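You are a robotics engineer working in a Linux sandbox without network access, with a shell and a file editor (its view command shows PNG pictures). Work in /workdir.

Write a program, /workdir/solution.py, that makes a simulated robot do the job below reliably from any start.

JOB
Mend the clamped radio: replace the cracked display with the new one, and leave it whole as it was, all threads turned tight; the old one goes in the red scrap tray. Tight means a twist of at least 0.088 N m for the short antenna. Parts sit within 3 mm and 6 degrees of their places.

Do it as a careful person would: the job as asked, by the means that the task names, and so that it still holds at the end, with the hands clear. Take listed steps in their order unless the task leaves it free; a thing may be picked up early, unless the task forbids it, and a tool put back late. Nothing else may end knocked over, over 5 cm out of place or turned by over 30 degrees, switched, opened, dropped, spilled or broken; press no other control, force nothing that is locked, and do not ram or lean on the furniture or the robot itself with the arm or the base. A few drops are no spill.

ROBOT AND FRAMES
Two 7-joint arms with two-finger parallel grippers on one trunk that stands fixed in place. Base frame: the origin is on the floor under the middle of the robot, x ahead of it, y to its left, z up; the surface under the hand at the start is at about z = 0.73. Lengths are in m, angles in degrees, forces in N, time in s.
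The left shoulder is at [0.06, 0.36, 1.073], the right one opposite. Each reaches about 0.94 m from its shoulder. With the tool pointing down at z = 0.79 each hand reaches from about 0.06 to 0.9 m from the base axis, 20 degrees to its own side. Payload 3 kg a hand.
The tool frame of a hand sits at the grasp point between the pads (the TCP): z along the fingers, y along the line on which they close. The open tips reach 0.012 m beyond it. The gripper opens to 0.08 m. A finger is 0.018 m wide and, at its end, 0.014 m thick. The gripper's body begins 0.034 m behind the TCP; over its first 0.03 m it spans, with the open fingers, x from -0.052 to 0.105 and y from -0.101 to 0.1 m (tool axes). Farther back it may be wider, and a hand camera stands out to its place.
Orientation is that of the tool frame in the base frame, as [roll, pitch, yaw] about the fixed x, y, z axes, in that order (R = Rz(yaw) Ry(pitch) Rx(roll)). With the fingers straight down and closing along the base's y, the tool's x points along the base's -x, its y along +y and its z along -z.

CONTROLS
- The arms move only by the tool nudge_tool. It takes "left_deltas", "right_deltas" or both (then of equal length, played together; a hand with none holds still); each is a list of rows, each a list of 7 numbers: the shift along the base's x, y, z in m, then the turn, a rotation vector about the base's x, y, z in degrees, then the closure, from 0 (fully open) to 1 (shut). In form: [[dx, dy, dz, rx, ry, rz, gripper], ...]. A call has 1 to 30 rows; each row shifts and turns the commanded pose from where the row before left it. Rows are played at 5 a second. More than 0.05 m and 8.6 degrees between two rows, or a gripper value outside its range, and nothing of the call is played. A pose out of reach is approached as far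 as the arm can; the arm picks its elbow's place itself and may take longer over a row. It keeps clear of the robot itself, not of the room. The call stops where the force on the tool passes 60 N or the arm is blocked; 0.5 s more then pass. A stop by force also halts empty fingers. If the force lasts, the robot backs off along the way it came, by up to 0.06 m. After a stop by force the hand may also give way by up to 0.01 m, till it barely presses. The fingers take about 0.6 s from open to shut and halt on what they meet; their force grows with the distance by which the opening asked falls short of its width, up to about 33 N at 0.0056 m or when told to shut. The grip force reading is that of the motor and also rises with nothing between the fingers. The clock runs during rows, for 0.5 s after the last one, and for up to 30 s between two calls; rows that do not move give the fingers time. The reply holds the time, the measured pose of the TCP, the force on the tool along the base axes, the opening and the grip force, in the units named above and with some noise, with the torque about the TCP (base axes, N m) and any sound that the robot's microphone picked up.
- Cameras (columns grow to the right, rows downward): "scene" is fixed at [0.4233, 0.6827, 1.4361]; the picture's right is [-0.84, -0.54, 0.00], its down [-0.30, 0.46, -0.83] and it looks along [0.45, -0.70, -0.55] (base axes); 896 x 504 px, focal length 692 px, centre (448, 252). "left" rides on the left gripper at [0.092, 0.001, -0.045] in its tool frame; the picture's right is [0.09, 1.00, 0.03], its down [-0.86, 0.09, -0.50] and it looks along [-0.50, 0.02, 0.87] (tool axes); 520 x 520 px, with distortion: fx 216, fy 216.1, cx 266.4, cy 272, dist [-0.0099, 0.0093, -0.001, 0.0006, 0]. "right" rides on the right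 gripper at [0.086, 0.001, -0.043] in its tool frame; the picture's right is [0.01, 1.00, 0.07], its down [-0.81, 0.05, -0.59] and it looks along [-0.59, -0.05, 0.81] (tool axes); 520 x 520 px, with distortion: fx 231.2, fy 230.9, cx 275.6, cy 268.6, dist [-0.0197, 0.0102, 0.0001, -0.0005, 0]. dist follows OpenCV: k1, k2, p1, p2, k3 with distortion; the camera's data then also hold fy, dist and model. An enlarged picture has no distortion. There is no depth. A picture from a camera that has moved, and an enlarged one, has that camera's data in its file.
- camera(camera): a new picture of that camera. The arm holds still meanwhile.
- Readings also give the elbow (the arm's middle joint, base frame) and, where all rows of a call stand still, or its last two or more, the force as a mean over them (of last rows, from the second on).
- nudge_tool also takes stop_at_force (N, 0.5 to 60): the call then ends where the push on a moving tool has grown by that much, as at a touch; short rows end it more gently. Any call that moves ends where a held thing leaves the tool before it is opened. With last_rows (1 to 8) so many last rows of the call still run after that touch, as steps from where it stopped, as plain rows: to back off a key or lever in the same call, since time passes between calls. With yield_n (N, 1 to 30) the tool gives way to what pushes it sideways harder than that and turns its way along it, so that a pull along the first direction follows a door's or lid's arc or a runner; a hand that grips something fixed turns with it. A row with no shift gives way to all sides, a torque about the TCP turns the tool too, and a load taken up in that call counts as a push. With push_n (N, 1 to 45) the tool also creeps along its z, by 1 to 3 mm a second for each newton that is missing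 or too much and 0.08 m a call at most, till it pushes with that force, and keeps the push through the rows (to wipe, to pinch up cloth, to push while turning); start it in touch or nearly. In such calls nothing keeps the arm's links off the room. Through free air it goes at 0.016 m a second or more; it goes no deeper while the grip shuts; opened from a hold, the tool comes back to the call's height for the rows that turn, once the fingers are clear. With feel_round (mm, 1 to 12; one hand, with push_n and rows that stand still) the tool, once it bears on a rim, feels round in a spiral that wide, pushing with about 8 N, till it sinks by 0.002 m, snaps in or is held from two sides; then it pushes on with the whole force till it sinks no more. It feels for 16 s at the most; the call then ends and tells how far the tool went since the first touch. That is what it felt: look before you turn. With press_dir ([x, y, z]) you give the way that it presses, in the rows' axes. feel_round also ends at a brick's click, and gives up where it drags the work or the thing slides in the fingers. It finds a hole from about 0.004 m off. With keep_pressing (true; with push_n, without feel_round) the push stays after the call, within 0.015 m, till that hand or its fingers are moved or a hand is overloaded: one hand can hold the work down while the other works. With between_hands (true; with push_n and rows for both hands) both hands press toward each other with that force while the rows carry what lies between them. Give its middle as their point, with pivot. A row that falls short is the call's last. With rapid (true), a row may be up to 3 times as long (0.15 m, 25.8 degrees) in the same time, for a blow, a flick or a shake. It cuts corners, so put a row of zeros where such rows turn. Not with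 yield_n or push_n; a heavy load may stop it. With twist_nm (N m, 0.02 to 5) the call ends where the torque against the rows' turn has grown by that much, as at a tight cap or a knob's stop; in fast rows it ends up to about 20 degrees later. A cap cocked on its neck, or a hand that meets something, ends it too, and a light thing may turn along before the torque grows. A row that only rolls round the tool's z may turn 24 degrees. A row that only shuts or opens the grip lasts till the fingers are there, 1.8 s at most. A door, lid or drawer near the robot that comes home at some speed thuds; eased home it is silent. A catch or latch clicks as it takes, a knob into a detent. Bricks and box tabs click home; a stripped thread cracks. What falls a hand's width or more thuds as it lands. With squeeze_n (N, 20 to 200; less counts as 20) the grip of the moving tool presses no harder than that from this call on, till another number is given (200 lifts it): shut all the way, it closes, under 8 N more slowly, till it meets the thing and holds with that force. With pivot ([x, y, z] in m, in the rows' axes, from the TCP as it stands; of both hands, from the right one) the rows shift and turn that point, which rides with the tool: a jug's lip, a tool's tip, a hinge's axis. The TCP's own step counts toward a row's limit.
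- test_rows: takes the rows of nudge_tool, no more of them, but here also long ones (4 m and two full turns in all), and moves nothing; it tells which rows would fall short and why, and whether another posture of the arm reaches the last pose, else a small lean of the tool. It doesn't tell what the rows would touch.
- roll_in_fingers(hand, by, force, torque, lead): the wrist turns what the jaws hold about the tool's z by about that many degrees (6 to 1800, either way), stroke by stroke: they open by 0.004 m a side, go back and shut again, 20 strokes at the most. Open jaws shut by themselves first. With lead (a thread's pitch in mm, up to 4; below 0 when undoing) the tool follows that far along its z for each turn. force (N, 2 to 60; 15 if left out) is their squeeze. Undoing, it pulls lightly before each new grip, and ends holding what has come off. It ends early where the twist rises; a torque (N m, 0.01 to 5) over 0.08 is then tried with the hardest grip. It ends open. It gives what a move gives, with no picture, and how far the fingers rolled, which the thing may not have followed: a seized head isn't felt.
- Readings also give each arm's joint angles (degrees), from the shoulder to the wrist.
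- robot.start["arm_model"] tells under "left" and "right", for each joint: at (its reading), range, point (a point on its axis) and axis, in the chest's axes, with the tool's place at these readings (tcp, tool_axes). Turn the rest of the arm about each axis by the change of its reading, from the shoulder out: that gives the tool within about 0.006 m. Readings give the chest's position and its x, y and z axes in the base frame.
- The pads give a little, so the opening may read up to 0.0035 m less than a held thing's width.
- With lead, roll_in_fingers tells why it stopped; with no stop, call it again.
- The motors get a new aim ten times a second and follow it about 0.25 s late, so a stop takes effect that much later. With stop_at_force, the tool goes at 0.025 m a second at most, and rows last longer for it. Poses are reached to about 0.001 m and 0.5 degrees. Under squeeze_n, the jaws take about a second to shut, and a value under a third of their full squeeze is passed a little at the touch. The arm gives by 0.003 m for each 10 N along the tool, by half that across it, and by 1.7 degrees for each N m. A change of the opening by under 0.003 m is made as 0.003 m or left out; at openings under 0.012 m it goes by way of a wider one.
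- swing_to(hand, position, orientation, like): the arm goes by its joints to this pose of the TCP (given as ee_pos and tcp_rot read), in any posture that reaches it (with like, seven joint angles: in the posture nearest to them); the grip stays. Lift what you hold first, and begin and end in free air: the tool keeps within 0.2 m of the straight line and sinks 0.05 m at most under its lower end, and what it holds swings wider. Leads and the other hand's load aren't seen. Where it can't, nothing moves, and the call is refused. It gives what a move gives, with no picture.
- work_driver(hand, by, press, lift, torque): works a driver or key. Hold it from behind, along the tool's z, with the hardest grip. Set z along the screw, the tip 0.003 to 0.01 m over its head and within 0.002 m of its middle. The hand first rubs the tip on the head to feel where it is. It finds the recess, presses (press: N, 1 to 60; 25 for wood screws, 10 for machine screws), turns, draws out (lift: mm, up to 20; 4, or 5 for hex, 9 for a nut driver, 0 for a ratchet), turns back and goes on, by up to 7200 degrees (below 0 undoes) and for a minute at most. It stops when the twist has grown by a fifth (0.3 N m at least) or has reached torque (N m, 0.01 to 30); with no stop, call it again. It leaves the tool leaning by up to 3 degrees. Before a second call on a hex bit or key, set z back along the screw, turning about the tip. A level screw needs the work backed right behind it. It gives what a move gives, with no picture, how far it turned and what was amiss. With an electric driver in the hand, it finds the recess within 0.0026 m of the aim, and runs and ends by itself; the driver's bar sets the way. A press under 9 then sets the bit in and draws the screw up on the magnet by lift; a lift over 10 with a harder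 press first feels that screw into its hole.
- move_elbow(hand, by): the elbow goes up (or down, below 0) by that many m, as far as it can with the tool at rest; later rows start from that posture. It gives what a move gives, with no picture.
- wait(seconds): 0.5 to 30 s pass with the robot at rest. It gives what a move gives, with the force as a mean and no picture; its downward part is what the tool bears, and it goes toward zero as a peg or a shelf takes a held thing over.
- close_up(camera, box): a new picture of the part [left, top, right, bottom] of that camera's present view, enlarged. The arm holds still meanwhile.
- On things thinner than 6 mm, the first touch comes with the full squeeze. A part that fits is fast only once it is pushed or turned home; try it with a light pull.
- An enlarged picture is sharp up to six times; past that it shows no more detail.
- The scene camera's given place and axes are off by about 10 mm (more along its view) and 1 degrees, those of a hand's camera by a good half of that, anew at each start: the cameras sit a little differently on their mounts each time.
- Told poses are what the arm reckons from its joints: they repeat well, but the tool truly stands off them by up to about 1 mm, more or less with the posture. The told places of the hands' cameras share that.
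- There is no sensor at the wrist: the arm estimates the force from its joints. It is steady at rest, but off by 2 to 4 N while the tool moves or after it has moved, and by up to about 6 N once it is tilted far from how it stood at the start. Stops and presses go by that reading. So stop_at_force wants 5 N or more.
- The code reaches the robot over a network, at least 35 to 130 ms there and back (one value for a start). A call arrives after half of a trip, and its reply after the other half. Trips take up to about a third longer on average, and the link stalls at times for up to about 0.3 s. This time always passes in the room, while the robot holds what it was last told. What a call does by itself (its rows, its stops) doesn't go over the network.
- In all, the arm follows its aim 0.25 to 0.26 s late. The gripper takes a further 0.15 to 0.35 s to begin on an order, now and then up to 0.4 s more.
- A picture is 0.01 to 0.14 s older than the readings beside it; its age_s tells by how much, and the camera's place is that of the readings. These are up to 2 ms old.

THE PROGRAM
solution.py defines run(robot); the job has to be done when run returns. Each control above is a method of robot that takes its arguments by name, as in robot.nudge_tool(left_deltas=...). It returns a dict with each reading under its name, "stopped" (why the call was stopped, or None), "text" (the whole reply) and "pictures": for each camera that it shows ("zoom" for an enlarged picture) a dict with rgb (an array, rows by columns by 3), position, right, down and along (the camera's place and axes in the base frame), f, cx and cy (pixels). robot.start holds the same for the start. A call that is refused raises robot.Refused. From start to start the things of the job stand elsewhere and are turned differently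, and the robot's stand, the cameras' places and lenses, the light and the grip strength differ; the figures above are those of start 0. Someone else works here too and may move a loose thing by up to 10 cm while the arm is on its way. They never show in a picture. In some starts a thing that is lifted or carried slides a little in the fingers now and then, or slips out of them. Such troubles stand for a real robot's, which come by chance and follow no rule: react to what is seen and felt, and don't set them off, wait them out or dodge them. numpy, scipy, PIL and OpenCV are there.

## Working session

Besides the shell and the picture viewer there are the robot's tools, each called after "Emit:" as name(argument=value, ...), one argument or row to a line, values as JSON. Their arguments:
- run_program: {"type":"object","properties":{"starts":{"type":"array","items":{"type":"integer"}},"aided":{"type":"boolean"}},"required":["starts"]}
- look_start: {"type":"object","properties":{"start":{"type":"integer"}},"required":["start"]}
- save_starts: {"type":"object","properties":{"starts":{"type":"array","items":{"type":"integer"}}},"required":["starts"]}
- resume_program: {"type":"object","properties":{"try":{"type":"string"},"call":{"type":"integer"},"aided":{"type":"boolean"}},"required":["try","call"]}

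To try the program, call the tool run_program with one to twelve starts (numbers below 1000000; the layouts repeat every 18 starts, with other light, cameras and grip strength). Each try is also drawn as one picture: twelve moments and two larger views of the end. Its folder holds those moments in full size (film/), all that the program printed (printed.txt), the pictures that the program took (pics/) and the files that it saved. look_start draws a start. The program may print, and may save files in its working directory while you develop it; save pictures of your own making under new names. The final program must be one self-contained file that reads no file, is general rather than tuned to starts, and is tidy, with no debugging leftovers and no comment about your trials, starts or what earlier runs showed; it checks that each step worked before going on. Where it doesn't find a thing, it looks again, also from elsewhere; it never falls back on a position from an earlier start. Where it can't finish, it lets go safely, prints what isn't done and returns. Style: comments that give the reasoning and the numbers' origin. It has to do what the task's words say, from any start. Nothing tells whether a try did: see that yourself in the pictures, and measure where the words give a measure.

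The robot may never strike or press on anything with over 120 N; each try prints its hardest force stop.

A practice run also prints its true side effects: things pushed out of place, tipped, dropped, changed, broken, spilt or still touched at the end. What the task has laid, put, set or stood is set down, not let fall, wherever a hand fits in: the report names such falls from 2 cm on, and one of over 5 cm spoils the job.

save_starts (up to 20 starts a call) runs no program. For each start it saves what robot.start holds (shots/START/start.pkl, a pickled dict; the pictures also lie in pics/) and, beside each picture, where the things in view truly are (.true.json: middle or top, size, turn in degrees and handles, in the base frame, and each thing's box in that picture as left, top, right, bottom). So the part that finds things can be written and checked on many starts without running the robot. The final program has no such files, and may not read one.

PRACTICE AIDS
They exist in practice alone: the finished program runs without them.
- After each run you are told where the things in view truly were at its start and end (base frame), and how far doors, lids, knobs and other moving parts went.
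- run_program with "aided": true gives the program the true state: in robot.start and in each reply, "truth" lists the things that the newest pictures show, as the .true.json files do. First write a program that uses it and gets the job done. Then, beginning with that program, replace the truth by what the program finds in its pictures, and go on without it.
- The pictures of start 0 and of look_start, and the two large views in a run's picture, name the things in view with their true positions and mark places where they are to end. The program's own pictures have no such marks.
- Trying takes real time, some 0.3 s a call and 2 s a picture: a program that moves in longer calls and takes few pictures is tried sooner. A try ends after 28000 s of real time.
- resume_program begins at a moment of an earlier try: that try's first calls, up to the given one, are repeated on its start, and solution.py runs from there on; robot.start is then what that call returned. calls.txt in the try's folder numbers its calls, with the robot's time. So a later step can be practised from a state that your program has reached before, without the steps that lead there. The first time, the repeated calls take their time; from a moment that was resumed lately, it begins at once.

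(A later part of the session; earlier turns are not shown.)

```bash
cd /workdir && cat src/a_geometry.py src/b_fit.py src/c_models.py
```

```text
"""Mend the clamped radio: strip it, swap its display and build it up again."""
import itertools

import cv2
import numpy as np
from scipy import ndimage
from scipy.spatial import ConvexHull, cKDTree
from scipy.spatial.transform import Rotation

X, Y, Z = np.eye(3)
TABLE = 0.72  # the table's rough height; its true one is found with the radio
HIGH = TABLE + 0.4  # the antenna and the leaflet stand under 0.3 m tall
TRAY_FLOOR = 0.004  # over the table
CLOCK = [0]  # DEV
def log(*a): print(f"{CLOCK[0]:6.1f}", *[np.round(x, 4) if isinstance(x, np.ndarray) and abs(x).max() < 1.2 else np.round(x, 1) if isinstance(x, np.ndarray) else x for x in a], file=open("log.txt", "a"))  # DEV
np.set_printoptions(suppress=True)  # DEV
import pickle  # DEV
def pack(x): return {"VIEW": {**vars(x), "channels": {}, "rgb": cv2.imencode(".jpg", x.rgb, [1, 97, cv2.IMWRITE_JPEG_SAMPLING_FACTOR, cv2.IMWRITE_JPEG_SAMPLING_FACTOR_444])[1], "usable": cv2.imencode(".png", x.usable)[1]}} if isinstance(x, View) else [pack(y) for y in x] if isinstance(x, (list, tuple)) else x  # DEV
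def keep(tag, x): pickle.dump((tag, CLOCK[0], pack(x)), open("keep.pkl", "ab")); return x  # DEV


class Failed(Exception):
    """A step did not work, also after trying again."""


# ---------------------------------------------------------------------------
# Poses (4 x 4 matrices; metres and degrees)
# ---------------------------------------------------------------------------

def pose(place=(0, 0, 0), turn=(0, 0, 0)):
    """A pose from a place and a rotation vector."""
    T = np.eye(4)
    T[:3, :3] = cv2.Rodrigues(np.radians(np.asarray(turn, float)))[0]
    T[:3, 3] = place
    return T


def inv(T):
    out = np.eye(4)
    out[:3, :3] = T[:3, :3].T
    out[:3, 3] = -T[:3, :3].T @ T[:3, 3]
    return out


def apply(T, points):
    return np.asarray(points) @ T[:3, :3].T + T[:3, 3]


def shifted(T, by):
    return pose(by) @ T


def at_height(T, z):
    return shifted(T, (z - T[2, 3]) * Z)


def turn_between(A, B):
    """The rotation vector, in base axes, that turns A into B."""
    return Rotation.from_matrix(B[:3, :3] @ A[:3, :3].T).as_rotvec(degrees=True)


def apart(A, B):
    """Distance and angle between two poses."""
    return np.linalg.norm(A[:3, 3] - B[:3, 3]), np.linalg.norm(turn_between(A, B))


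def unit(vectors):
    return vectors / (np.linalg.norm(vectors, axis=-1, keepdims=True) + 1e-12)


def dot(a, b):
    return np.sum(a * b, axis=-1, keepdims=True)


def heading(vector):
    return np.degrees(np.arctan2(vector[1], vector[0]))


def wrap(angle):
    return (angle + 180) % 360 - 180


def grid(*axes):
    return np.stack(np.meshgrid(*axes, indexing="ij"), -1).reshape(-1, len(axes))


def span(half, step):
    count = int(round(half / step))
    return np.arange(-count, count + 1) * step


def tool_pose(place, yaw=0.0, tilt=0.0):
    """Fingers down with the camera looking toward yaw; tilt swings them that way too."""
    return pose(place, yaw * Z) @ pose(turn=(180 - tilt) * Y)


# ---------------------------------------------------------------------------
# Pictures
# ---------------------------------------------------------------------------

class View:
    """A picture with its camera: T has the picture's right, down and along as axes."""

    def __init__(self, picture, correction=np.eye(4)):
        self.rgb = np.asarray(picture["rgb"], np.uint8)
        axes = np.column_stack([picture[k] for k in ("right", "down", "along")])
        told = pose(picture["position"])
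        told[:3, :3] = Rotation.from_matrix(axes).as_matrix()
        self.T = told @ correction
        self.f = np.array([picture["f"], picture.get("fy", picture["f"])], float)
        # The camera's data count from the picture's corner, arrays from a pixel's middle.
        self.centre = np.array([picture["cx"], picture["cy"]]) - 0.5
        self.dist = picture.get("dist")
        self.size = np.array(self.rgb.shape[1::-1])
        self.usable = np.zeros(self.rgb.shape[:2], np.uint8)
        self.usable[3:-3, 3:-3] = 1
        self.channels = {}

    def channel(self, name):
        """An image that is higher, by some tenths, on things of this colour ("any": all three)."""
        if name not in self.channels:
            rgb = cv2.GaussianBlur(self.rgb.astype(np.float32), (0, 0), 0.8)
            (r, g, b), grey = cv2.split(rgb), rgb.mean(2)
            if name == "any":
                image = np.sqrt(rgb / 255)
            elif name in ("dark", "light"):
                image = np.sqrt(grey / 255) * (1 if name == "light" else -1)
            else:
                excess = {"red": r - g, "green": g - r, "blue": b - r}
                image = 0.5 * excess[name] / (grey + 30)  # the 30 keeps the grain of black quiet
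            self.channels[name] = image
        return self.channels[name]

    def hide(self, points, margin=0.001):
        """Leave out what lies behind a convex body given by its corners."""
        hull = cv2.convexHull(np.round(self.project(points)).astype(np.int32))
        cv2.fillConvexPoly(self.usable, hull, 0)
        width = 1 + 2 * int(np.ceil(margin * self.scale_at(np.mean(points, 0))))
        cv2.polylines(self.usable, [hull], True, 0, width)

    def project(self, points):
        local = apply(inv(self.T), points)
        xy = local[..., :2] / np.maximum(local[..., 2:], 1e-3)
        if self.dist is not None:
            k1, k2, p1, p2, k3 = self.dist
            x, y = xy[..., 0], xy[..., 1]
            r2 = np.minimum(x * x + y * y, 4.0)  # the polynomial holds inside the picture only
            gain = 1 + r2 * (k1 + r2 * (k2 + r2 * k3))
            xy = np.stack([x * gain + 2 * p1 * x * y + p2 * (r2 + 2 * x * x),
                           y * gain + 2 * p2 * x * y + p1 * (r2 + 2 * y * y)], -1)
        return np.clip(xy * self.f + self.centre, -1e4, 1e4)

    def rays(self, pixels):
        xy = (np.asarray(pixels, float).reshape(-1, 2) - self.centre) / self.f
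        if self.dist is not None:
            xy = cv2.undistortPoints(xy[:, None], np.eye(3), np.array(self.dist, float))[:, 0]
        rays = np.column_stack([xy, np.ones(len(xy))]) @ self.T[:3, :3].T
        return rays / np.linalg.norm(rays, axis=1, keepdims=True)

    def on_level(self, pixels, z):
        """Where the rays through these pixels meet the height z."""
        rays = self.rays(pixels)
        return self.T[:3, 3] + rays * ((z - self.T[2, 3]) / np.minimum(rays[:, 2:], -1e-3))

    def scale_at(self, point):
        """Pixels per metre at a point."""
        return self.f[0] / max(apply(inv(self.T), point)[2], 0.02)


def sample(image, pixels, outside=0.0):
    """An image's values at pixels of any array shape, interpolated."""
    flat = np.asarray(pixels, np.float32).reshape(-1, 2)
    count = len(flat)
    width = min(max(count, 1), 4096)  # remap takes no more than 32767 a side
    flat = np.pad(flat, ((0, -max(count, 1) % width + (count == 0)), (0, 0)))
    values = cv2.remap(image, flat.reshape(-1, width, 2), None, cv2.INTER_LINEAR,
                       borderValue=(outside,) * 3)
    return values.reshape(-1, *image.shape[2:])[:count].reshape(np.shape(pixels)[:-1] + image.shape[2:])


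# ---------------------------------------------------------------------------
# Fitting a model's edges to pictures
# ---------------------------------------------------------------------------

class Shape:
    """Convex solids, seen by their silhouettes, and flat marks, seen by their borders."""

    def __init__(self):
        self.points = np.zeros((0, 3))
        self.solids = []
        self.marks = []

    def add(self, points):
        first = len(self.points)
        self.points = np.vstack([self.points, points])
        return np.arange(first, len(self.points))

    def solid(self, points, colour):
        """With no colour the solid only hides the others."""
        self.solids.append((self.add(points), colour))

    def mark(self, points, colour, closed=True):
        """The corners run anticlockwise as seen from outside; two make a lone edge."""
        self.marks.append((self.add(points), colour, closed))

    def join(self, other, T):
        index = self.add(apply(T, other.points))
        self.solids += [(index[i], colour) for i, colour in other.solids]
        self.marks += [(index[i], colour, closed) for i, colour, closed in other.marks]

    @property
    def size(self):
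        return np.ptp(self.points, axis=0)

    @property
    def middle(self):
        return (self.points.min(0) + self.points.max(0)) / 2


def within(hull, pixels):
    """Which pixels lie inside a convex polygon that runs anticlockwise in the picture."""
    sides = np.roll(hull, -1, 0) - hull
    away = pixels[:, None] - hull
    return (sides[:, 0] * away[..., 1] - sides[:, 1] * away[..., 0] <= 0).all(1)


def fall_off(image, pixels, step):
    return sample(image, pixels - step, np.nan) - sample(image, pixels + step, np.nan)


class Outline:
    """Samples along the edges of a placed shape that one view should show."""

    def __init__(self, view, shape, points, spacing):
        pixels = view.project(points).astype(np.float32)
        hulls = [i[cv2.convexHull(pixels[i], clockwise=True, returnPoints=False)[:, 0]]
                 for i, _ in shape.solids]
        paths = [(np.append(hull, hull[0]), colour, n)
                 for n, (hull, (_, colour)) in enumerate(zip(hulls, shape.solids)) if colour]
        for i, colour, closed in shape.marks:
            normal = np.cross(points[i[1]] - points[i[0]], points[i[-1]] - points[i[1]])
            sight = view.T[:3, 3] - points[i[0]]
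            if normal @ sight >= 0.15 * np.linalg.norm(normal) * np.linalg.norm(sight):
                paths.append((np.append(i, i[0]) if closed else i, colour, None))
        self.view = view
        self.scale = view.scale_at(points.mean(0))
        self.unseen = 0
        rows, self.colours = [np.zeros((0, 8))], sorted({colour for _, colour, _ in paths})
        for path, colour, own in paths:
            steps = np.diff(pixels[path], axis=0)
            lengths = np.linalg.norm(steps, axis=1) + 1e-6
            ends = np.cumsum(lengths)
            count = int(np.clip(ends[-1] / (spacing * self.scale), 4, 400))
            along = (np.arange(count) + 0.5) * ends[-1] / count
            k = np.searchsorted(ends, along)
            share = 1 - (ends[k] - along) / lengths[k]
            at = pixels[path[k]] + share[:, None] * steps[k]
            outward = np.column_stack([-steps[k, 1], steps[k, 0]]) / lengths[k, None]
            keep = sample(view.usable, at) > 0
            self.unseen += min(count - keep.sum(), 40)
            if own is not None:
                for n, hull in enumerate(hulls):
                    if n != own:
                        keep &= ~within(pixels[hull], at + 2 * outward)
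            rows.append(np.column_stack([path[k], path[k + 1], share, at, outward,
                                         np.full(count, self.colours.index(colour))])[keep])
        rows = np.vstack(rows)
        self.first, self.second = rows[:, 0].astype(int), rows[:, 1].astype(int)
        self.share, self.outward, self.colour = rows[:, 2:3], rows[:, 5:7], rows[:, 7]

    def __len__(self):
        return len(self.first)

    def points(self, corners):
        return corners[self.first] * (1 - self.share) + corners[self.second] * self.share

    def contrast(self, pixels, step, breadth=0):
        """How much each sample's colour falls off from step pixels inside to as many outside.

        pixels has the shape (..., samples, 2); breadth averages along the edge.
        """
        out = np.zeros(pixels.shape[:-1], np.float32)
        for n, colour in enumerate(self.colours):
            mine, image = self.colour == n, self.view.channel(colour)
            across, along = self.outward[mine], self.outward[mine, ::-1] * (1, -1)
            at = np.array([pixels[..., mine, :] + 2 * k * along for k in range(-breadth, breadth + 1)])
            drop = fall_off(image, at, step * across).mean(0)
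            if colour == "any":  # clutter changes as much along the edge as across it
                stray = fall_off(image, at, step * along).mean(0)
                drop = np.linalg.norm(drop, axis=-1) - np.linalg.norm(stray, axis=-1)
            out[..., mine] = drop
        return np.nan_to_num(out)

    def nearest_edges(self, corners, reach):
        """The best edge across each sample, and whether it is a clear one."""
        at = self.view.project(self.points(corners))
        half = max(3, int(reach * self.scale))
        offsets = np.arange(-half - 1, half + 2)
        across = at + offsets[:, None, None] * self.outward
        drop = self.contrast(across, 1.25, 1) * sample(self.view.usable, across)
        nearness = 1 - 0.5 * (offsets[1:-1, None] / half) ** 2
        best = 1 + np.argmax(drop[1:-1] * nearness, axis=0)
        before, peak, after = (drop[best + n, np.arange(len(at))] for n in (-1, 0, 1))
        fine = np.clip(0.5 * (after - before) / np.maximum(2 * peak - before - after, 1e-6), -1, 1)
        clear = (peak > 0.025) & (peak >= before) & (peak >= after)  # grain gives up to 0.015
        return at + (offsets[best] + fine)[:, None] * self.outward, clear


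def score_shifts(views, shape, points, shifts, slack):
    """How well the shape, moved by each shift, shows in the views: 0 not at all, 1 fully.

    Its colour has to fall off from slack inside each edge to slack outside of it.
    """
    total, count = np.zeros(len(shifts)), 0
    for view in views:
        outline = Outline(view, shape, points, 0.002 + 1.5 * slack)
        count += len(outline) + outline.unseen / 2  # a scrap of outline matches too easily
        if len(outline):
            at = view.project(outline.points(points) + shifts[:, None])
            drop = outline.contrast(at, max(1.5, slack * outline.scale))
            total += np.tanh(drop / 0.12).sum(1)
    return total / max(count, 12)


def fit(scenes, start, spread, reaches):
    """Least-squares fit of parameters to edges, searched in ever narrower bands.

    Each scene is (view, shape, place), where place(parameters) gives the shape's
    points in the base frame. spread is how far each parameter may lie from start.
    Returns the parameters and the share of the samples that lie on an edge.
    """
    start, spread = np.asarray(start, float), np.asarray(spread, float)
    x, support = np.zeros(len(start)), 0.0
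    for reach in reaches:
        matches, clear = [], []
        for view, shape, place in scenes:
            corners = place(start + x * spread)
            outline = Outline(view, shape, corners, 0.001)
            if len(outline):
                edges, good = outline.nearest_edges(corners, reach)
                matches.append((outline, place, edges))
                clear.append(good)
        if sum(map(len, clear)) < 10:
            return start, 0.0
        clear = np.concatenate(clear)

        def misfit(x):
            return np.concatenate([
                ((o.view.project(o.points(place(start + x * spread))) - edges) * o.outward).sum(1) / o.scale
                for o, place, edges in matches])

        error = misfit(x)
        slopes = np.column_stack([(misfit(x + 0.01 * e) - error) / 0.01 for e in np.eye(len(x))])
        step = np.zeros(len(x))
        for width in reach * np.array([0.6, 0.4, 0.25, 0.25, 0.25]):
            # An edge is good to about 0.15 mm; far ones belong to something else.
            weight = clear / (1 + ((error + slopes @ step) / width) ** 2) ** 2 / 0.00015 ** 2
            step = np.linalg.solve(slopes.T * weight @ slopes + np.eye(len(x)),
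                                   -slopes.T @ (weight * error) - x)
        x = x + step
        support = np.mean(clear & (np.abs(error + slopes @ step) < 0.6 * reach))
    return start + x * spread, support


def refine(views, shape, T, slop, reaches, stretches=np.zeros((0, 3))):
    """Fit a shape's pose, and its scale along the given stretches.

    slop is how far T may be off: three shifts and three turns about the shape's middle.
    Returns the support, the pose and the scale.
    """
    moves, middle = np.diag(slop)[np.nonzero(slop)], apply(T, shape.middle)

    def placed(x):
        move = x[:len(moves)] @ moves
        return pose(middle + move[:3], move[3:]) @ shifted(T, -middle), 1 + x[len(moves):] @ stretches

    def points(x):
        T, scale = placed(x)
        return apply(T, shape.points * scale)

    count = len(moves) + len(stretches)
    x, support = fit([(view, shape, points) for view in views], np.zeros(count), np.ones(count), reaches)
    return (support, *placed(x))


def search(views, shape, turns, places, slack, count=1, bonus=0):
    """The best (score, pose) pairs, 3 cm apart or more, of all these turns at all these places."""
    scores = np.zeros((len(turns), len(places)))
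    # An outline changes little within 0.1 m, so places are scored tile by tile.
    tiles = np.floor((places - places.min(0)) / 0.1) @ (1, 100, 10000)
    for tile in np.unique(tiles):
        mine = tiles == tile
        middle = places[mine].mean(0)
        for n, T in enumerate(turns):
            scores[n, mine] = score_shifts(views, shape, apply(T, shape.points) + middle,
                                           places[mine] - middle, slack)
    scores += bonus
    found = []
    while len(found) < count and scores.max() > -np.inf:
        n, k = np.unravel_index(scores.argmax(), scores.shape)
        found.append((scores[n, k], shifted(turns[n], places[k])))
        scores[:, np.linalg.norm(places - places[k], axis=1) < 0.03] = -np.inf
    return found


def narrow(views, shape, T, step, level=True):
    """Home in on a pose that is good to about step, with ever finer searches."""
    radius = np.ptp(apply(T, shape.points)[:, :2], axis=0).max() / 2
    while step > 0.0015:
        step /= 2
        middle, steps = apply(T, shape.middle), span(2 * step, step)
        turns = [pose(turn=np.degrees(s / radius) * Z) @ shifted(T, -middle) for s in steps]
        (_, T), = search(views, shape, turns, middle + grid(steps, steps, [0] if level else steps), step)
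    return T


def best(results):
    """Of tuples that begin with a score, the one with the highest."""
    return max(results, key=lambda result: result[0])


# ---------------------------------------------------------------------------
# Models. Their measures are in mm, read off enlarged pictures.
# ---------------------------------------------------------------------------

def box(xs, ys, zs):
    return grid(xs, ys, zs) / 1000


def turned(profile, count=24):
    """The corners of a round body about z, from (radius, z) pairs."""
    angles = np.arange(count) * 2 * np.pi / count
    return np.array([(r * np.cos(a), r * np.sin(a), z) for r, z in profile for a in angles]) / 1000


def panel(x, half_width, bottom, top):
    """A rectangle on a part's front (x below 0) or back."""
    corners = [(x, -half_width, bottom), (x, half_width, bottom), (x, half_width, top), (x, -half_width, top)]
    return np.array(corners[::1 if x > 0 else -1]) / 1000


def solid_shape(points, colour):
    shape = Shape()
    shape.solid(points, colour)
    return shape


# A part's frame has its origin in the middle of its foot, x to the back and z up.
# The radio's own frame lies under it on the table.

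def housing_shape():
    shape = solid_shape(box((-19.2, 19.2), (-29, 29), (0, 119)), "dark")
    shape.solid(box((-19.4, 19.4), (-30, 30), (119, 120)), "dark")
    shape.mark(turned([(3.5, 120.9)], 12) + (-0.0116, 0.0087, 0), "red")  # lamp
    shape.mark(panel(-19.4, 11, 108.5, 116.5), "light")  # label
    return shape


def display_shape():
    shape = solid_shape(box((-4.8, 4.8), (-21, 21), (0, 40)), "any")  # mirrors the table
    shape.mark(panel(-5.4, 19, 7.9, 37.6), "green")  # screen
    shape.mark(panel(5.2, 17.1, 6.6, 34.4), "green")  # circuit board
    shape.mark(panel(5.4, 6.8, 2.4, 14.5), "red")  # contact tab
    return shape


def radio_parts():
    """Each part's shape and its place in the radio."""
    antenna = turned([(8.2, 0), (7.8, 16), (6, 82.6), (2.6, 86.3)])
    channel = turned([(7, 0), (7, 18.7), (6.2, 20)])
    volume = turned([(8.9, 0), (8.9, 15.2), (7.8, 17)])
    return {"antenna": (solid_shape(antenna, "dark"), (6.8, 20.2, 155)),
            "volume knob": (solid_shape(volume, "dark"), (6.8, -20.7, 155.6)),
            "channel knob": (solid_shape(channel, "any"), (6.8, -1.8, 155.6)),
            "housing": (housing_shape(), (0, 0, 34)),
            "cracked display": (display_shape(), (-6.8, 0, 104.8))}


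def clamp_shape():
    shape = solid_shape(box((-42, 42), (-56.3, 56.3), (0, 10)), "blue")
    shape.solid(box((-28, 30), (-42, 42), (10, 30)), None)  # jaws
    return shape


def chassis_shape():
    """The room that the clamp and the stripped radio take up."""
    shape = clamp_shape()
    shape.solid(box((-12, 12), (-76, 76), (0, 10)), None)  # lugs
    shape.solid(box((30, 58), (-10, 10), (10, 32)), None)  # screw
    shape.solid(box((-18, 18), (-28, 28), (30, 150)), None)
    shape.solid(box((2, 12), (-25, 25), (150, 166)), None)  # shafts
    return shape


def radio_shape():
    """What shows of the whole radio in its clamp."""
    shape = clamp_shape()
    for name, (part, place) in radio_parts().items():
        if name != "cracked display":
            shape.join(part, pose(np.array(place) / 1000))
    return shape


def tray_shape():
    corners = np.vstack([box((-45, 45), (-45, 45), (0, 22)), box((-40, 40), (-50, 50), (0, 22))])
    return solid_shape(corners, "red")


def leaflet_shape():
    """The leaning sheet; its origin is in the middle of its lower edge."""
    return solid_shape(np.vstack([box([0], (-208, 208), [0]), box([140], (-208, 208), [268])]), "any")


def on_finger(points, gap, sign):
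    """Tool-frame places of points whose y counts outward from a pad's face."""
    return (points + gap / 2 * Y) * (1, sign, 1)


def pad_shape(gap):
    """Four straight edges of each black pad: tip, seam on the side, seam at the heel, heel."""
    ends = np.array([(6.8, 1.6, 11.6), (6.8, 8.0, 11.6), (9.05, 9.38, 6.8), (9.05, 9.38, -5.1),
                     (8.0, 7.98, -5.68), (-6.0, 7.98, -5.68), (-8.57, 7.3, -5.22), (-8.57, 1.7, -5.22)])
    shape = Shape()
    for sign in (-1, 1):
        for edge in on_finger(ends / 1000, gap, sign)[::-sign].reshape(-1, 2, 3):
            shape.mark(edge, "dark", closed=False)
    return shape


def finger_bodies(gap):
    """Convex hulls of each finger's tip and of its slanting shank."""
    tip = box((-9.2, 9.2), (0, 14.5), (-7, 12))
    shank = np.vstack([box((-9.5, 9.5), (7, 17), [-5]), box((-11, 11), (17, 34), [-35])])
    return [on_finger(body, gap, sign) for body in (tip, shank) for sign in (-1, 1)]


def mount_correction(told, shots):
    """How a camera is off its told pose in the tool, from (view, gap) shots of its own pads.

    The pads at two openings are a target of known size right at the TCP.
    """
    shifts = grid(span(0.012, 0.001), span(0.012, 0.001), span(0.024, 0.001)) @ told[:3, :3].T
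    scenes, score = [], 0
    for view, gap in shots:
        view.T, shape = told, pad_shape(gap)
        score = score + score_shifts([view], shape, shape.points, shifts, 0.001)
        scenes.append((view, shape, lambda x, points=shape.points: apply(pose(x[:3], x[3:]), points)))
    x, support = fit(scenes, [*shifts[score.argmax()], 0, 0, 0], [0.005] * 3 + [1.5] * 3,
                     (0.0015, 0.001, 0.0005, 0.0003))
    return inv(told) @ inv(pose(x[:3], x[3:])) @ told, support
```

```bash
cd /workdir && cat src/d_table.py src/e_hand.py
```

```text
# ---------------------------------------------------------------------------
# The table: where it is bare and what stands on it
# ---------------------------------------------------------------------------

def plain_regions(view):
    """Labels for the parts of a picture that edges close in; 0 on the edges."""
    tone = cv2.GaussianBlur(view.channel("any"), (0, 0), 0.8)
    slope = np.linalg.norm(np.gradient(tone, axis=(0, 1)), axis=(0, 3))
    # Soft shadows stay under this slope; the opening shuts small leaks in an edge.
    plain = ndimage.binary_opening((slope < 0.012) & (view.usable > 0), iterations=2)
    labels = ndimage.label(plain)[0]
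    return ndimage.maximum_filter(labels, 3).astype(np.float32)


class Table:
    """A map of the table top within the arms' reach, from views all round."""

    CELL = 0.005
    XS, YS = np.arange(0.2, 1.15, CELL), span(0.65, CELL)

    def __init__(self, views, radio_foot):
        self.cells = grid(self.XS, self.YS, [radio_foot[2]]).reshape(len(self.XS), len(self.YS), 3)
        ring = radio_foot + turned([(100, 0), (130, 0)])
        shows_table, shows_nothing = [], []
        for view in views:
            labels = plain_regions(view)
            areas = np.bincount(labels.astype(int).ravel())
            around = np.bincount(sample(labels, np.round(view.project(ring))).astype(int), minlength=2)
            shows_table.append(np.uint8(labels == 1 + around[1:].argmax()) * around[1:].any())
            shows_nothing.append(np.uint8((labels > 0) & (areas[labels.astype(int)] > 5000)))
        self.bare_in = sum(sample(mask, view.project(self.cells)) for view, mask in zip(views, shows_table))
        self.bare = self.bare_in > 0
        self.top = np.zeros(self.bare.shape, np.uint8)
        patches = ndimage.label(ndimage.binary_opening(self.bare_in > 1, iterations=2))[0]
        largest = patches == 1 + np.bincount(patches.ravel(), minlength=2)[1:].argmax()
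        if not largest.any():
            raise Failed("the table was not seen")
        cv2.fillConvexPoly(self.top, cv2.convexHull(np.argwhere(largest)[:, ::-1].astype(np.int32)), 1)
        self.top = self.top > 0

        # A covered cell may be built over up to where some view looks through to a plain ground.
        self.inner = ndimage.binary_erosion(self.top, iterations=2)
        column = self.cells[::2, ::2][(self.inner & ~self.bare)[::2, ::2]]
        # The next table may be some 4 cm higher.
        rim = ndimage.binary_dilation(self.top, iterations=6) & ~ndimage.binary_dilation(self.top, iterations=2)
        self.clutter = self.cells[::2, ::2][rim[::2, ::2]] + 0.04 * Z
        for _ in range(15):
            column = column + 0.01 * Z
            for view, mask in zip(views, shows_nothing):
                column = column[sample(mask, view.project(column)) == 0]
            self.clutter = np.vstack([self.clutter, column])

    def is_bare(self, points):
        return sample(np.uint8(self.bare), (points - self.cells[0, 0])[..., 1::-1] / self.CELL) > 0

    def suspects(self):
        """Cells on the table that few views show bare: there a thing may stand."""
        covered = self.bare_in < 0.6 * ndimage.maximum_filter(self.bare_in, 15)
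        return self.cells[ndimage.binary_dilation((covered | ~self.bare) & self.inner)]


# ---------------------------------------------------------------------------
# An arm with its gripper and camera
# ---------------------------------------------------------------------------

class Lost(Exception):
    """A thing is not where it was believed to be: it has slipped, or was moved."""

    def __init__(self, thing, hand):
        super().__init__(thing.name)
        self.thing, self.near = thing, hand.T[:3, 3]


class Hand:
    # Balls (x, y, z, radius in mm; tool frame) round the gripper's bar, the box on its back,
    # the camera on its stalk and the flange, measured in pictures of the hand.
    BODY = np.vstack([grid([0], span(84, 21), (-58, -95), [26]), grid([-41], span(28, 28), [-70], [24]),
                      [(55, 0, -88, 16), (94, 0, -72, 28), (0, 55, -133, 44)],
                      grid([0], [0], (-135, -180, -235), [52])]) / 1000

    def __init__(self, robot, side):
        self.robot, self.side = robot, side
        model = robot.start["arm_model"][side]
        self.shoulder = np.add(robot.start["chest position"], model["point"][0])
        self.sense = np.sign(-np.dot(model["axis"][6], model["tool_axes"][2]))  # of the last joint
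        self.mid_roll = self.sense * np.mean(model["range"][6])
        self.rest = tool_pose(self.shoulder * (0, 1.55, 0) + (0.45, 0, HIGH), tilt=20)
        self.closure = 0.0
        self.load = None  # the part held
        self.hold = None  # its pose in the tool frame
        self.mount = None  # correction of the camera's told pose
        self.eye = None  # the camera's true pose in the tool frame
        self.lens = None  # a whole view, for its lens data
        self.heard = ""
        self.read(robot.start)
        self.aim = self.T  # the commanded pose, from which rows go on

    def read(self, reply):
        own = {k[len(self.side) + 1:]: v for k, v in reply.items() if k.startswith(self.side)}
        if "ee_pos" in own:
            turn = Rotation.from_euler("xyz", own["tcp_rot"], degrees=True).as_rotvec(degrees=True)
            self.T, self.gap = pose(own["ee_pos"], turn), own["finger_gap"]
            self.roll = self.sense * own["joint angles"][6] - self.mid_roll
            self.force = np.array(own.get("mean force", own["wrist_force"])); self.q = own["joint angles"]  # DEV
        self.heard += reply.get("heard") or ""
        CLOCK[0] = reply.get("time_s", CLOCK[0])  # DEV
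        if reply.get("heard") or (reply.get("stopped") and "as was asked" not in reply["stopped"]): log("!!", reply.get("heard"), str(reply.get("stopped"))[:90], self.T[:3, 3])  # DEV
        # Nothing that is handled here is thinner than 9 mm.
        if self.load and (self.gap < 0.005 or "left the tool" in (reply.get("stopped") or "")):
            part, self.load, self.aim = self.load, None, self.T
            raise Lost(part, self)
        return reply

    # -- Moving

    @staticmethod
    def coordinates(T):
        """Place, lean from straight down, and yaw."""
        lean = unit(np.cross(-Z, T[:3, 2])) * np.degrees(np.arccos(min(1, -T[2, 2])))
        return np.array([*T[:3, 3], *lean[:2], heading(-(pose(turn=-lean) @ T)[:3, 0])])

    def way(self, poses, step, degrees):
        """Poses through the given ones, at most step and degrees apart.

        The yaw goes round the way that keeps the last joint within its range.
        """
        out, roll = [poses[0]], self.roll
        for A, B in zip(poses, poses[1:]):
            a = self.coordinates(A)
            d = self.coordinates(B) - a
            d[5] = wrap(d[5])
            if abs(d[5]) > 3 or np.linalg.norm(d[:2]) > 0.02:
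                before, roll = roll, self.posture(B[None])[1][0]
                d[5] += 360 * round((roll - before - d[5]) / 360)
            count = max(np.linalg.norm(d[:3]) / step, (np.linalg.norm(d[3:5]) + abs(d[5])) / degrees)
            out += [pose(c[:3], (*c[3:5], 0)) @ tool_pose((0, 0, 0), c[5])
                    for c in np.linspace(a, a + d, int(count) + 2)[1:]]
        return out

    def rows(self, poses, step=0.04, degrees=8):
        way = self.way([self.aim, *poses], step, degrees)
        return [[*(B - A)[:3, 3], *turn_between(A, B)] for A, B in zip(way, way[1:])]

    def deltas(self, rows):
        return {self.side + "_deltas": [[*map(float, row), float(self.closure)] for row in rows]}

    def play(self, rows, **options):
        """Play any number of rows; tells whether they were stopped."""
        return any(self.read(self.robot.nudge_tool(**self.deltas(rows[n:n + 30]), **options))["stopped"]
                   for n in range(0, len(rows), 30))

    def move(self, *poses):
        stopped, T = self.play(self.rows(poses) + [np.zeros(6)]), poses[-1]
        distance, angle = apart(self.T, T)
        if len(poses) > 1 and abs(self.posture(T[None])[1][0] - self.roll) > 25: log("roll guess", self.posture(T[None])[1].round(), round(self.roll), self.q, T[:3, 3])  # DEV
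        if stopped or distance > 0.005 or angle > 3:
            self.aim = self.T
            log("off", distance, angle, self.q)  # DEV
            raise Failed(f"the {self.side} hand did not get where it was sent")
        # Each move ends some 0.3 mm off its aim, at random: trust a reading only by a quarter.
        self.aim = pose((T + (self.T - T) / 4)[:3, 3], turn_between(T, self.T) / 4) @ shifted(T, -T[:3, 3])

    def go_to_height(self, z, step=0.02, **options):
        """Go straight up or down; tells whether the hand was stopped."""
        rise = z - self.aim[2, 3]
        count = int(abs(rise) / step) + 1
        stopped = self.play([[0, 0, rise / count, 0, 0, 0]] * count, **options)
        self.aim = at_height(self.aim, self.T[2, 3] if stopped else z)
        return stopped

    def rise(self, by, step=0.02, **options):
        return self.go_to_height(self.T[2, 3] + by, step, **options)

    def lower(self, z, force=6, step=0.002):
        """Go down to z, or until something bears the hand; tells whether something does.

        The force estimate wanders in motion, so only a second stop at one height counts.
        """
        last = np.inf
        for _ in range(8):
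            if not self.go_to_height(z, step, stop_at_force=force):
                return False
            if last - self.T[2, 3] < 0.001:
                break
            last = self.T[2, 3]
        return True

    # -- Gripping

    def open(self, gap):
        self.load, self.closure = None, max(0, 1 - gap / 0.08)
        if abs(self.gap - min(gap, 0.08)) > 0.003:
            self.play(np.zeros((2, 6)))

    def close(self, part, grip):
        """Shut the fingers on a part; grip is the tool's pose in the part's frame."""
        self.closure, width = 1.0, part.width(grip)
        self.play(np.zeros((3, 6)), squeeze_n=part.squeeze)
        log("close", part.name, self.gap, round(width, 4), self.force)  # DEV
        if not width - 0.004 < self.gap < width + 0.003:
            raise Lost(part, self)
        self.load, self.hold, part.T = part, inv(grip), None

    # -- Where it can go

    def posture(self, poses):
        """Guess how the arm stands at each of some poses, with its elbow up.

        Returns the ease (1: well within reach, under 0: out of it), the last joint's angle from
        the middle of its range, and points along the forearm. Lengths are the arm model's.
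        """
        upper, fore, offset, hand = 0.3266, 0.3928, 0.088, 0.207
        x, z = poses[:, :3, 0], poses[:, :3, 2]
        last = poses[:, :3, 3] - hand * z
        back = unit(self.shoulder - last)
        for _ in range(3):
            line = last + offset * back - self.shoulder
            length, normal = np.sqrt(dot(line, line)), unit(np.cross(Z, line))
            # The forearm's axis passes over the elbow, by 12 degrees as seen from the wrist.
            dip = np.arccos(np.clip((fore ** 2 + length ** 2 - upper ** 2) / (2 * fore * length), -1, 1)) + 0.21
            forearm = np.cos(dip) * unit(line) + np.sin(dip) * np.cross(normal, unit(line))
            # A nearly straight wrist keeps its hinge level.
            hinge = np.cross(forearm, z) + 0.4 * dot(forearm, z) ** 4 * normal
            back = unit(np.cross(hinge, z))
        roll = wrap(np.degrees(np.arctan2(dot(np.cross(x, back), z), dot(x, back))) - self.mid_roll)
        ease = np.hstack([(upper + fore - 0.006 - length) / 0.03, (length - 0.25) / 0.1,
                          (152 - abs(roll)) / 30, (dot(hinge, normal) + 0.1) / 0.4]).min(1)
        points = [last + offset * back - along * forearm + across * unit(hinge)
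                  for along, across in grid((0, 0.07, 0.14, 0.21), span(0.07, 0.07))]
        return np.minimum(ease, 1), roll[:, 0], np.stack(points, 1)

    def room(self, poses, gap, obstacles, level, load=np.zeros((0, 3))):
        """For each pose, how far the arm, the hand and a load's points keep from a tree of obstacles.

        It is negative where the arm or the hand's body comes down to the given level.
        """
        # The fingers feel their way, so they are taken 5 mm thinner than they are.
        fingers = np.array([(0, 7, 3, 6), (0, 14, -12, 7), (0, 22, -28, 9)]) / 1000 + (0, gap / 2, 0, 0)
        light = np.vstack([fingers, fingers * (1, -1, 1, 1), np.pad(load, ((0, 0), (0, 1)))])
        balls, forearm = np.vstack([light, self.BODY]), self.posture(poses)[2]
        centres = np.hstack([balls[:, :3] @ poses[:, :3, :3].transpose(0, 2, 1) + poses[:, None, :3, 3], forearm])
        radii = np.append(balls[:, 3], [0.06] * forearm.shape[1])
        room = (obstacles.query(centres, distance_upper_bound=0.09)[0] - radii).min(1)
        lowest = (centres[..., 2] - radii)[:, len(light):].min(1)
        return np.where(lowest > level + 0.002, room, -1)

    def reaches(self, poses):
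        reply = self.robot.test_rows(**self.deltas(self.rows(poses, 0.5, 90)))
        if "every row is in reach" not in reply["text"]: log("short:", reply["text"][:150], self.coordinates(poses[-1]))  # DEV
        return "every row is in reach" in reply["text"]

    # -- Seeing

    def calibrate(self):
        """Find out how the camera sits; the black pads need a light ground behind them."""
        for tilt in (20, 40, 0):
            self.move(tool_pose(self.rest[:3, 3], tilt=tilt))
            self.mount = np.eye(4)
            self.lens = self.look()
            self.eye = inv(self.T) @ self.lens.T
            shots = []
            for gap, groups in ((0.016, [slice(0, 2)]), (0.08, [slice(0, 1), slice(1, 2)])):
                self.open(gap)
                for tips in groups:
                    points = apply(self.T, np.vstack(finger_bodies(gap)[tips]))
                    shots.append((View(self.enlarged(points, 0.015)), self.gap))
            mount, support = mount_correction(self.eye, shots)
            log("mount", self.side, mount[:3, 3] * 1000, round(support, 2))  # DEV
            if support > 0.6:
                self.mount, self.eye = mount, self.eye @ mount
                return
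        raise Failed(f"the {self.side} camera does not see its fingers")

    def view(self, picture):
        view = View(picture, self.mount)
        for body in finger_bodies(self.gap):
            view.hide(apply(self.T, body))
        return view

    def look(self):
        return self.view(self.read(self.robot.camera(camera=self.side))["pictures"][self.side])

    def sees(self, point):
        self.lens.T = self.T @ self.eye
        return sample(self.lens.usable, self.lens.project([point]))[0] > 0

    def enlarged(self, points, margin):
        self.lens.T = self.T @ self.eye
        pixels, size = self.lens.project(points), self.lens.size
        half = np.ptp(pixels, axis=0).max() / 2 + margin * self.lens.scale_at(np.mean(points, 0))
        half = np.clip(half, size.min() / 12, size.min() / 2)  # sharp up to six times
        centre = np.clip((pixels.min(0) + pixels.max(0)) / 2, half, size - half)
        frame = [int(v) for v in (*(centre - half), *(centre + half))]
        return self.read(self.robot.close_up(camera=self.side, box=frame))["pictures"]["zoom"]

    def zoom(self, points, margin=0.01):
        return self.view(self.enlarged(points, margin))

    def measure(self, part, hold):
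        """How a part that is expected at hold lies in the tool frame; None if it isn't seen.

        Between the pads it can only slide in their plane and swing about the line of closing.
        """
        view = self.zoom(apply(self.T @ hold, part.shape.points))
        view.T, slop = self.eye, (0.002, 0.0002, 0.002, *((0.1, 0.2, 0) if part.round else (0.3, 1, 0.5)))
        keep("hold", (part.name, part.shape.points, hold, view))  # DEV
        (_, slid), = search([view], part.shape, [pose(turn=a * Y) @ hold for a in span(24, 3)],
                            grid(span(0.009, 0.0015), [0], span(0.015, 0.0015)), 0.001)
        (support, T, _), other = (refine([view], part.shape, T, slop, (0.002, 0.001, 0.0005)) for T in (hold, slid))
        if other[0] > support + 0.15:
            support, T, _ = other
        log("hold", part.name, round(support, 2), (T - hold)[:3, 3] * 1000, turn_between(hold, T))  # DEV
        return T if support > 0.3 else None
```

```bash
cd /workdir && cat src/f_bench.py
```

```text
# ---------------------------------------------------------------------------
# The things on the bench
# ---------------------------------------------------------------------------

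class Thing:
    """A shape at the pose T, which is None while it is held or lost."""

    def __init__(self, name, shape, T=None):
        self.name, self.shape, self.T = name, shape, T
        # Points all over its surface, for keeping clear of it.
        patches = []
        for index, _ in shape.solids:
            for a, b, c in shape.points[index][ConvexHull(shape.points[index], qhull_options="QJ").simplices]:
                steps = np.linspace(0, 1, 2 + int(np.ptp([a, b, c], axis=0).max() / 0.01))
                u, v = grid(steps, steps).T
                patches.append((a + np.outer(u, b - a) + np.outer(v, c - a))[u + v < 1.001])
        skin = np.vstack(patches)
        self.skin = skin[np.unique(np.round(skin / 0.005), axis=0, return_index=True)[1]]
        self.felt = False  # whether T is known from setting it down, which is finer than sight

    @property
    def points(self):
        return apply(self.T, self.shape.points)

    @property
    def middle(self):
        return apply(self.T, self.shape.middle)

    def resting(self, T, z):
        """T, raised or lowered until the thing rests at the height z."""
        return shifted(T, (z - apply(T, self.shape.points)[:, 2].min()) * Z)

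    def settled(self, T, z):
        """How the thing comes to rest at the height z from T: on the face that is nearest to level."""
        up = max([*T[:3, :3].T, *-T[:3, :3].T], key=lambda axis: axis[2])
        middle = apply(T, self.shape.middle)
        turn = unit(np.cross(up, Z)) * np.degrees(np.arccos(min(1, up[2])))
        return self.resting(pose(middle, turn) @ shifted(T, -middle), z)

    def turns(self, rough):
        """The ways in which it can rest, centred over the origin."""
        return [pose(turn=yaw * Z) for yaw in range(0, 180, 10)]


class Part(Thing):
    """A part of the radio: home is its pose there, grip the tool's pose on it for fitting."""

    def __init__(self, name, shape, home, grip, squeeze, parking):
        super().__init__(name, shape, home)
        self.home, self.grip, self.squeeze, self.parking = home, grip, squeeze, parking
        self.tall = shape.size[2] > 0.06  # higher than the gripper's bar at work on the table
        self.round = abs(shape.size[0] - shape.size[1]) < 0.001

    def turns(self, rough):
        """Roughly, a part looks the same from both ends."""
        faces = [0 * Y, 90 * Y] if self.round else [0 * Y, 90 * Y, 90 * X, -90 * Y, -90 * X, 180 * X]
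        turns = [pose(turn=yaw * Z) @ pose(turn=face) for face in faces[:3 if rough else 6]
                 for yaw in range(0, 180 if rough else 360, 10 if self.round else 20)
                 if not self.round or face.any() or not yaw]
        return [self.resting(shifted(T, -apply(T, self.shape.middle)), 0) for T in turns]

    def on_radio(self):
        return self.T is not None and np.linalg.norm((self.T - self.home)[:3, 3] / (1, 1, 30)) < 0.005

    def width(self, grip):
        return np.ptp(apply(inv(grip), self.shape.points)[:, 1])

    def opening(self, grip):
        return min(0.08, self.width(grip) + 0.016)


class Bench:
    """Knows where things are, and takes the hands there without touching anything."""

    # Place, yaw and tilt of the left hand for views of the table from all sides it can reach.
    STATIONS = [((0.45, 0.25), -15, 0), ((0.72, 0.25), -70, 0), ((0.66, 0.03), -20, -10),
                ((0.5, 0), 0, 0), ((0.47, -0.22), 20, 0)]

    def __init__(self, robot):
        self.left, self.right = Hand(robot, "left"), Hand(robot, "right")
        self.things = []
        self.radio = None  # the pose of its frame, on the table
        self.level = None  # the table's height
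        self.table = None
        self.tours = 0
        self.tray = self.add(Thing("scrap tray", tray_shape()))
        self.tray.skin = self.tray.skin[abs(self.tray.skin[:, :2]).max(1) > 0.042]  # it is hollow

    def add(self, thing):
        self.things.append(thing)
        return thing

    def known(self, *but):
        """Points on all the things whose places are known."""
        return np.vstack([apply(t.T, t.skin) for t in self.things if t.T is not None and t not in but])

    def distance_to_known(self, points):
        return cKDTree(self.known()[:, :2]).query(points[:, :2])[0]

    def in_tray(self, points):
        if self.tray.T is None:
            return np.zeros(points.shape[:-1], bool)
        return abs(apply(inv(self.tray.T), points)[..., :2]).max(-1) < 0.042

    def obstacles(self, *but):
        return cKDTree(np.vstack([self.table.clutter, self.known(*but)]), balanced_tree=False, compact_nodes=False)

    # -- Getting about

    def engage(self, hand):
        """One hand works at a time, while the other rests at its side."""
        for other in (self.right, self.left):
            if other is not hand and apart(other.T, other.rest)[0] > 0.02:
                self.travel(other, other.rest)
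        if hand and hand.mount is None:
            self.travel(hand, hand.rest)
            hand.calibrate()

    def travel(self, hand, T):
        """Go up, across and down to T, no higher than leaves 2 cm of room."""
        ends = [hand.aim, T]
        load = apply(hand.hold, hand.load.skin) if hand.load else np.zeros((0, 3))
        obstacles = self.table and self.obstacles()
        for z in [*np.arange(min(end[2, 3] for end in ends) if self.table else HIGH, HIGH, 0.02), HIGH]:
            up, across = (at_height(end, max(z, end[2, 3])) for end in ends)
            way = np.array(hand.way([up, across], 0.015, 8))
            if z == HIGH or hand.room(way, hand.gap, obstacles, self.level, load).min() > 0.02:
                # A move cuts its corners, so they are given twice.
                return hand.move(up, up, across, across, T)

    def tour(self):
        """Stop the left hand at each station; each tour sees things from a little elsewhere."""
        self.engage(self.left)
        self.left.open(0.08)
        aside = 0.02 * (self.tours // 2 % 3) * np.array([-1, 1, 0])
        self.tours += 1
        for place, yaw, tilt in self.STATIONS[::1 if self.tours % 2 else -1]:
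            self.travel(self.left, tool_pose(aside + (*place, HIGH), yaw, tilt))
            yield self.left

    def survey(self):
        return keep("survey", [hand.look() for hand in self.tour()])  # DEV
        return [hand.look() for hand in self.tour()]

    # -- Finding things

    def find_radio(self):
        """Find the radio, which faces the robot; returns its scale and the survey's views."""
        shape = radio_shape()
        stretches = 0.04 * np.array([(1, 1, 0), (0, 0, 1)])
        places = grid(np.arange(0.35, 0.95, 0.015), span(0.42, 0.015), TABLE + span(0.1, 0.02))
        for _ in range(3):
            views = self.survey()
            guesses = search(views, shape, [pose(turn=yaw * Z) for yaw in (-30, 0, 30)], places, 0.011, 5)
            support, T, scale = best(
                refine(views, shape, narrow(views, shape, T, 0.02, level=False),
                       (0.005, 0.005, 0.005, 0, 0, 5), (0.005, 0.003, 0.002), stretches)
                for _, T in guesses)
            log("radio", round(support, 2), T[:3, 3], scale)  # DEV
            if support < 0.4:
                continue
            shape.points *= scale
            top = apply(T, shape.size[2] * Z)
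            close = []
            for yaw in heading(T[:3, 0]) + np.array([40, -35, -100]):
                self.left.move(tool_pose(top + 0.04 * Z, yaw) @ pose(0.05 * X))
                close.append(self.left.zoom([top - 0.11 * Z], 0.075))
            support, self.radio, rest = refine(close, shape, T, (0.003, 0.003, 0.003, 0, 0, 2),
                                               (0.003, 0.0015, 0.001), stretches)
            log("radio", round(support, 2), self.radio[:3, 3], round(heading(self.radio[:3, 0]), 1), scale * rest)  # DEV
            if support > 0.35:
                self.level = self.radio[2, 3]
                return scale * rest, views
            shape = radio_shape()
        raise Failed("the radio was not found")

    def find_leaflet(self, views):
        shape = leaflet_shape()
        turns = [pose(turn=(heading(self.radio[:3, 0]) + yaw) * Z) for yaw in span(30, 6)]
        # Its lower edge has bare table in front of it and none behind.
        places = self.table.cells[::2, ::2][self.table.top[::2, ::2]]
        strips = box((-25, 10, 50), span(200, 20), [0])
        weights = np.where(strips[:, 0] < 0, 1, -1)
        scores = np.array([self.table.is_bare(places[:, None] + apply(T, strips)) @ weights for T in turns])
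        likely = places[scores.max(0) > 0.7 * scores.max()]
        (_, T), = search(views, shape, turns, likely, 0.012)
        support, T, scale = refine(views, shape, narrow(views, shape, T, 0.015), (0.01, 0.01, 0, 0, 0, 5),
                                   (0.02, 0.01, 0.005, 0.004), 0.1 * np.eye(3))
        log("leaflet", round(support, 2), T[:3, 3], scale)  # DEV
        if support > 0.35:  # else it stays in the table's map, as an unknown thing
            shape.points *= scale
            self.add(Thing("leaflet", shape, T))

    def identify(self, thing, views, guess):
        """How well, and in which pose, close views show the thing near a guess."""
        if len(views) < 2:
            return 0, guess
        near = (*apply(guess, thing.shape.middle)[:2], self.level) + grid(*[span(0.018, 0.003)] * 2, [0])
        near[self.in_tray(near), 2] += TRAY_FLOOR
        (_, T), = search(views, thing.shape, thing.turns(rough=False), near, 0.002)
        _, T, _ = refine(views, thing.shape, narrow(views, thing.shape, T, 0.004),
                         (0.002, 0.002, 0, 0, 0, 5), (0.002, 0.0015))
        # The views disagree by a millimetre or so, which each is allowed to make up for.
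        slop = (0.001, 0.001, 0, 0, 0, 1)
        support = np.mean([refine([view], thing.shape, T, slop, (0.002, 0.001))[0] for view in views])
        log("  candidate", thing.name, round(support, 2), len(views), T[:3, 3], T[:3, 2], round(heading(T[:3, 1]) - 90))  # DEV
        return support, T

    def guesses(self, thing, views, near, earlier, count):
        """Poses at which whole views suggest the thing.

        First come those that match best, lie near a point, cover the table (above all
        where it was bare earlier) and stand apart from the edges of known things.
        """
        places = self.table.suspects()
        places = places[self.distance_to_known(places) > 0.006]
        covered = ~self.table.is_bare(places) & ~self.in_tray(places)
        bonus = (0.2 * covered + 0.2 * (covered & earlier.is_bare(places))
                 + 15 * np.minimum(self.distance_to_known(places), 0.022)
                 - 0.6 * np.linalg.norm((places - near)[:, :2], axis=1))
        return [T for _, T in search(views, thing.shape, thing.turns(rough=True), places, 0.004, count, bonus)]

    def locate(self, thing, near, views=None):
        """Search the whole table for a thing, and bring the map of the table up to date."""
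        thing.T, thing.felt, earlier = None, False, self.table
        for count in (5, 8, 12):
            views = views or self.survey()
            self.table = Table(views, (*self.radio[:2, 3], self.level))
            guesses = self.guesses(thing, views, near, earlier, count)
            if isinstance(thing, Part):
                support, T = self.inspect(thing, guesses)
            else:
                support, T, scale = best(refine(views, thing.shape, T, (0.005, 0.005, 0, 0, 0, 8),
                                                (0.008, 0.004), 0.06 * np.eye(3)[:2]) for T in guesses)
            log("locate", thing.name, round(support, 2), T[:3, 3])  # DEV
            if support > 0.45:
                thing.T = T
                # Contact shadows make known things look 2 cm wider in the map.
                clutter = self.table.clutter
                self.table.clutter = clutter[(self.distance_to_known(clutter) > 0.025) & ~self.in_tray(clutter)]
                return
            views = None
        raise Failed(f"the {thing.name} was not found")

    def inspect(self, part, guesses):
        """Parts are too small for whole views: enlarge each guess from several stations."""
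        close = [[] for _ in guesses]
        for hand in self.tour():
            for T, views in zip(guesses, close):
                point = apply(T, part.shape.middle)
                sight = np.linspace(point, (hand.T @ hand.eye)[:3, 3], 50)[3:]
                if hand.sees(point) and cKDTree(self.known()).query(sight)[0].min() > 0.012:
                    views.append(hand.zoom([point], part.shape.size.max() / 2 + 0.025))
        keep("inspect", (part.name, part.shape.points, guesses, close, self.level))  # DEV
        return best(self.identify(part, views, T) for T, views in zip(guesses, close))

    def still_there(self, hand, thing):
        """Look once more from close by, and take the place seen if it is the one expected."""
        view = hand.zoom(thing.points)
        if hand.load:
            view.hide(apply(hand.T @ hand.hold, hand.load.shape.points))
        keep("still", (thing.name, thing.shape.points, thing.T, view))  # DEV
        small = isinstance(thing, Part)
        spin = 0 if small and thing.round and thing.T[2, 2] ** 2 > 0.5 else 3
        support, T, _ = refine([view], thing.shape, thing.T, (0.002, 0.002, 0, 0, 0, spin),
                               (0.003, 0.0015, 0.001) if small else (0.01, 0.008))
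        log("still", thing.name, round(support, 2), (T - thing.T)[:3, 3] * 1000, round(apart(T, thing.T)[1], 1))  # DEV
        if support > 0.38 and not (thing.felt and apart(T, thing.T)[0] < 0.003):
            thing.T = T
        return support > 0.38
```

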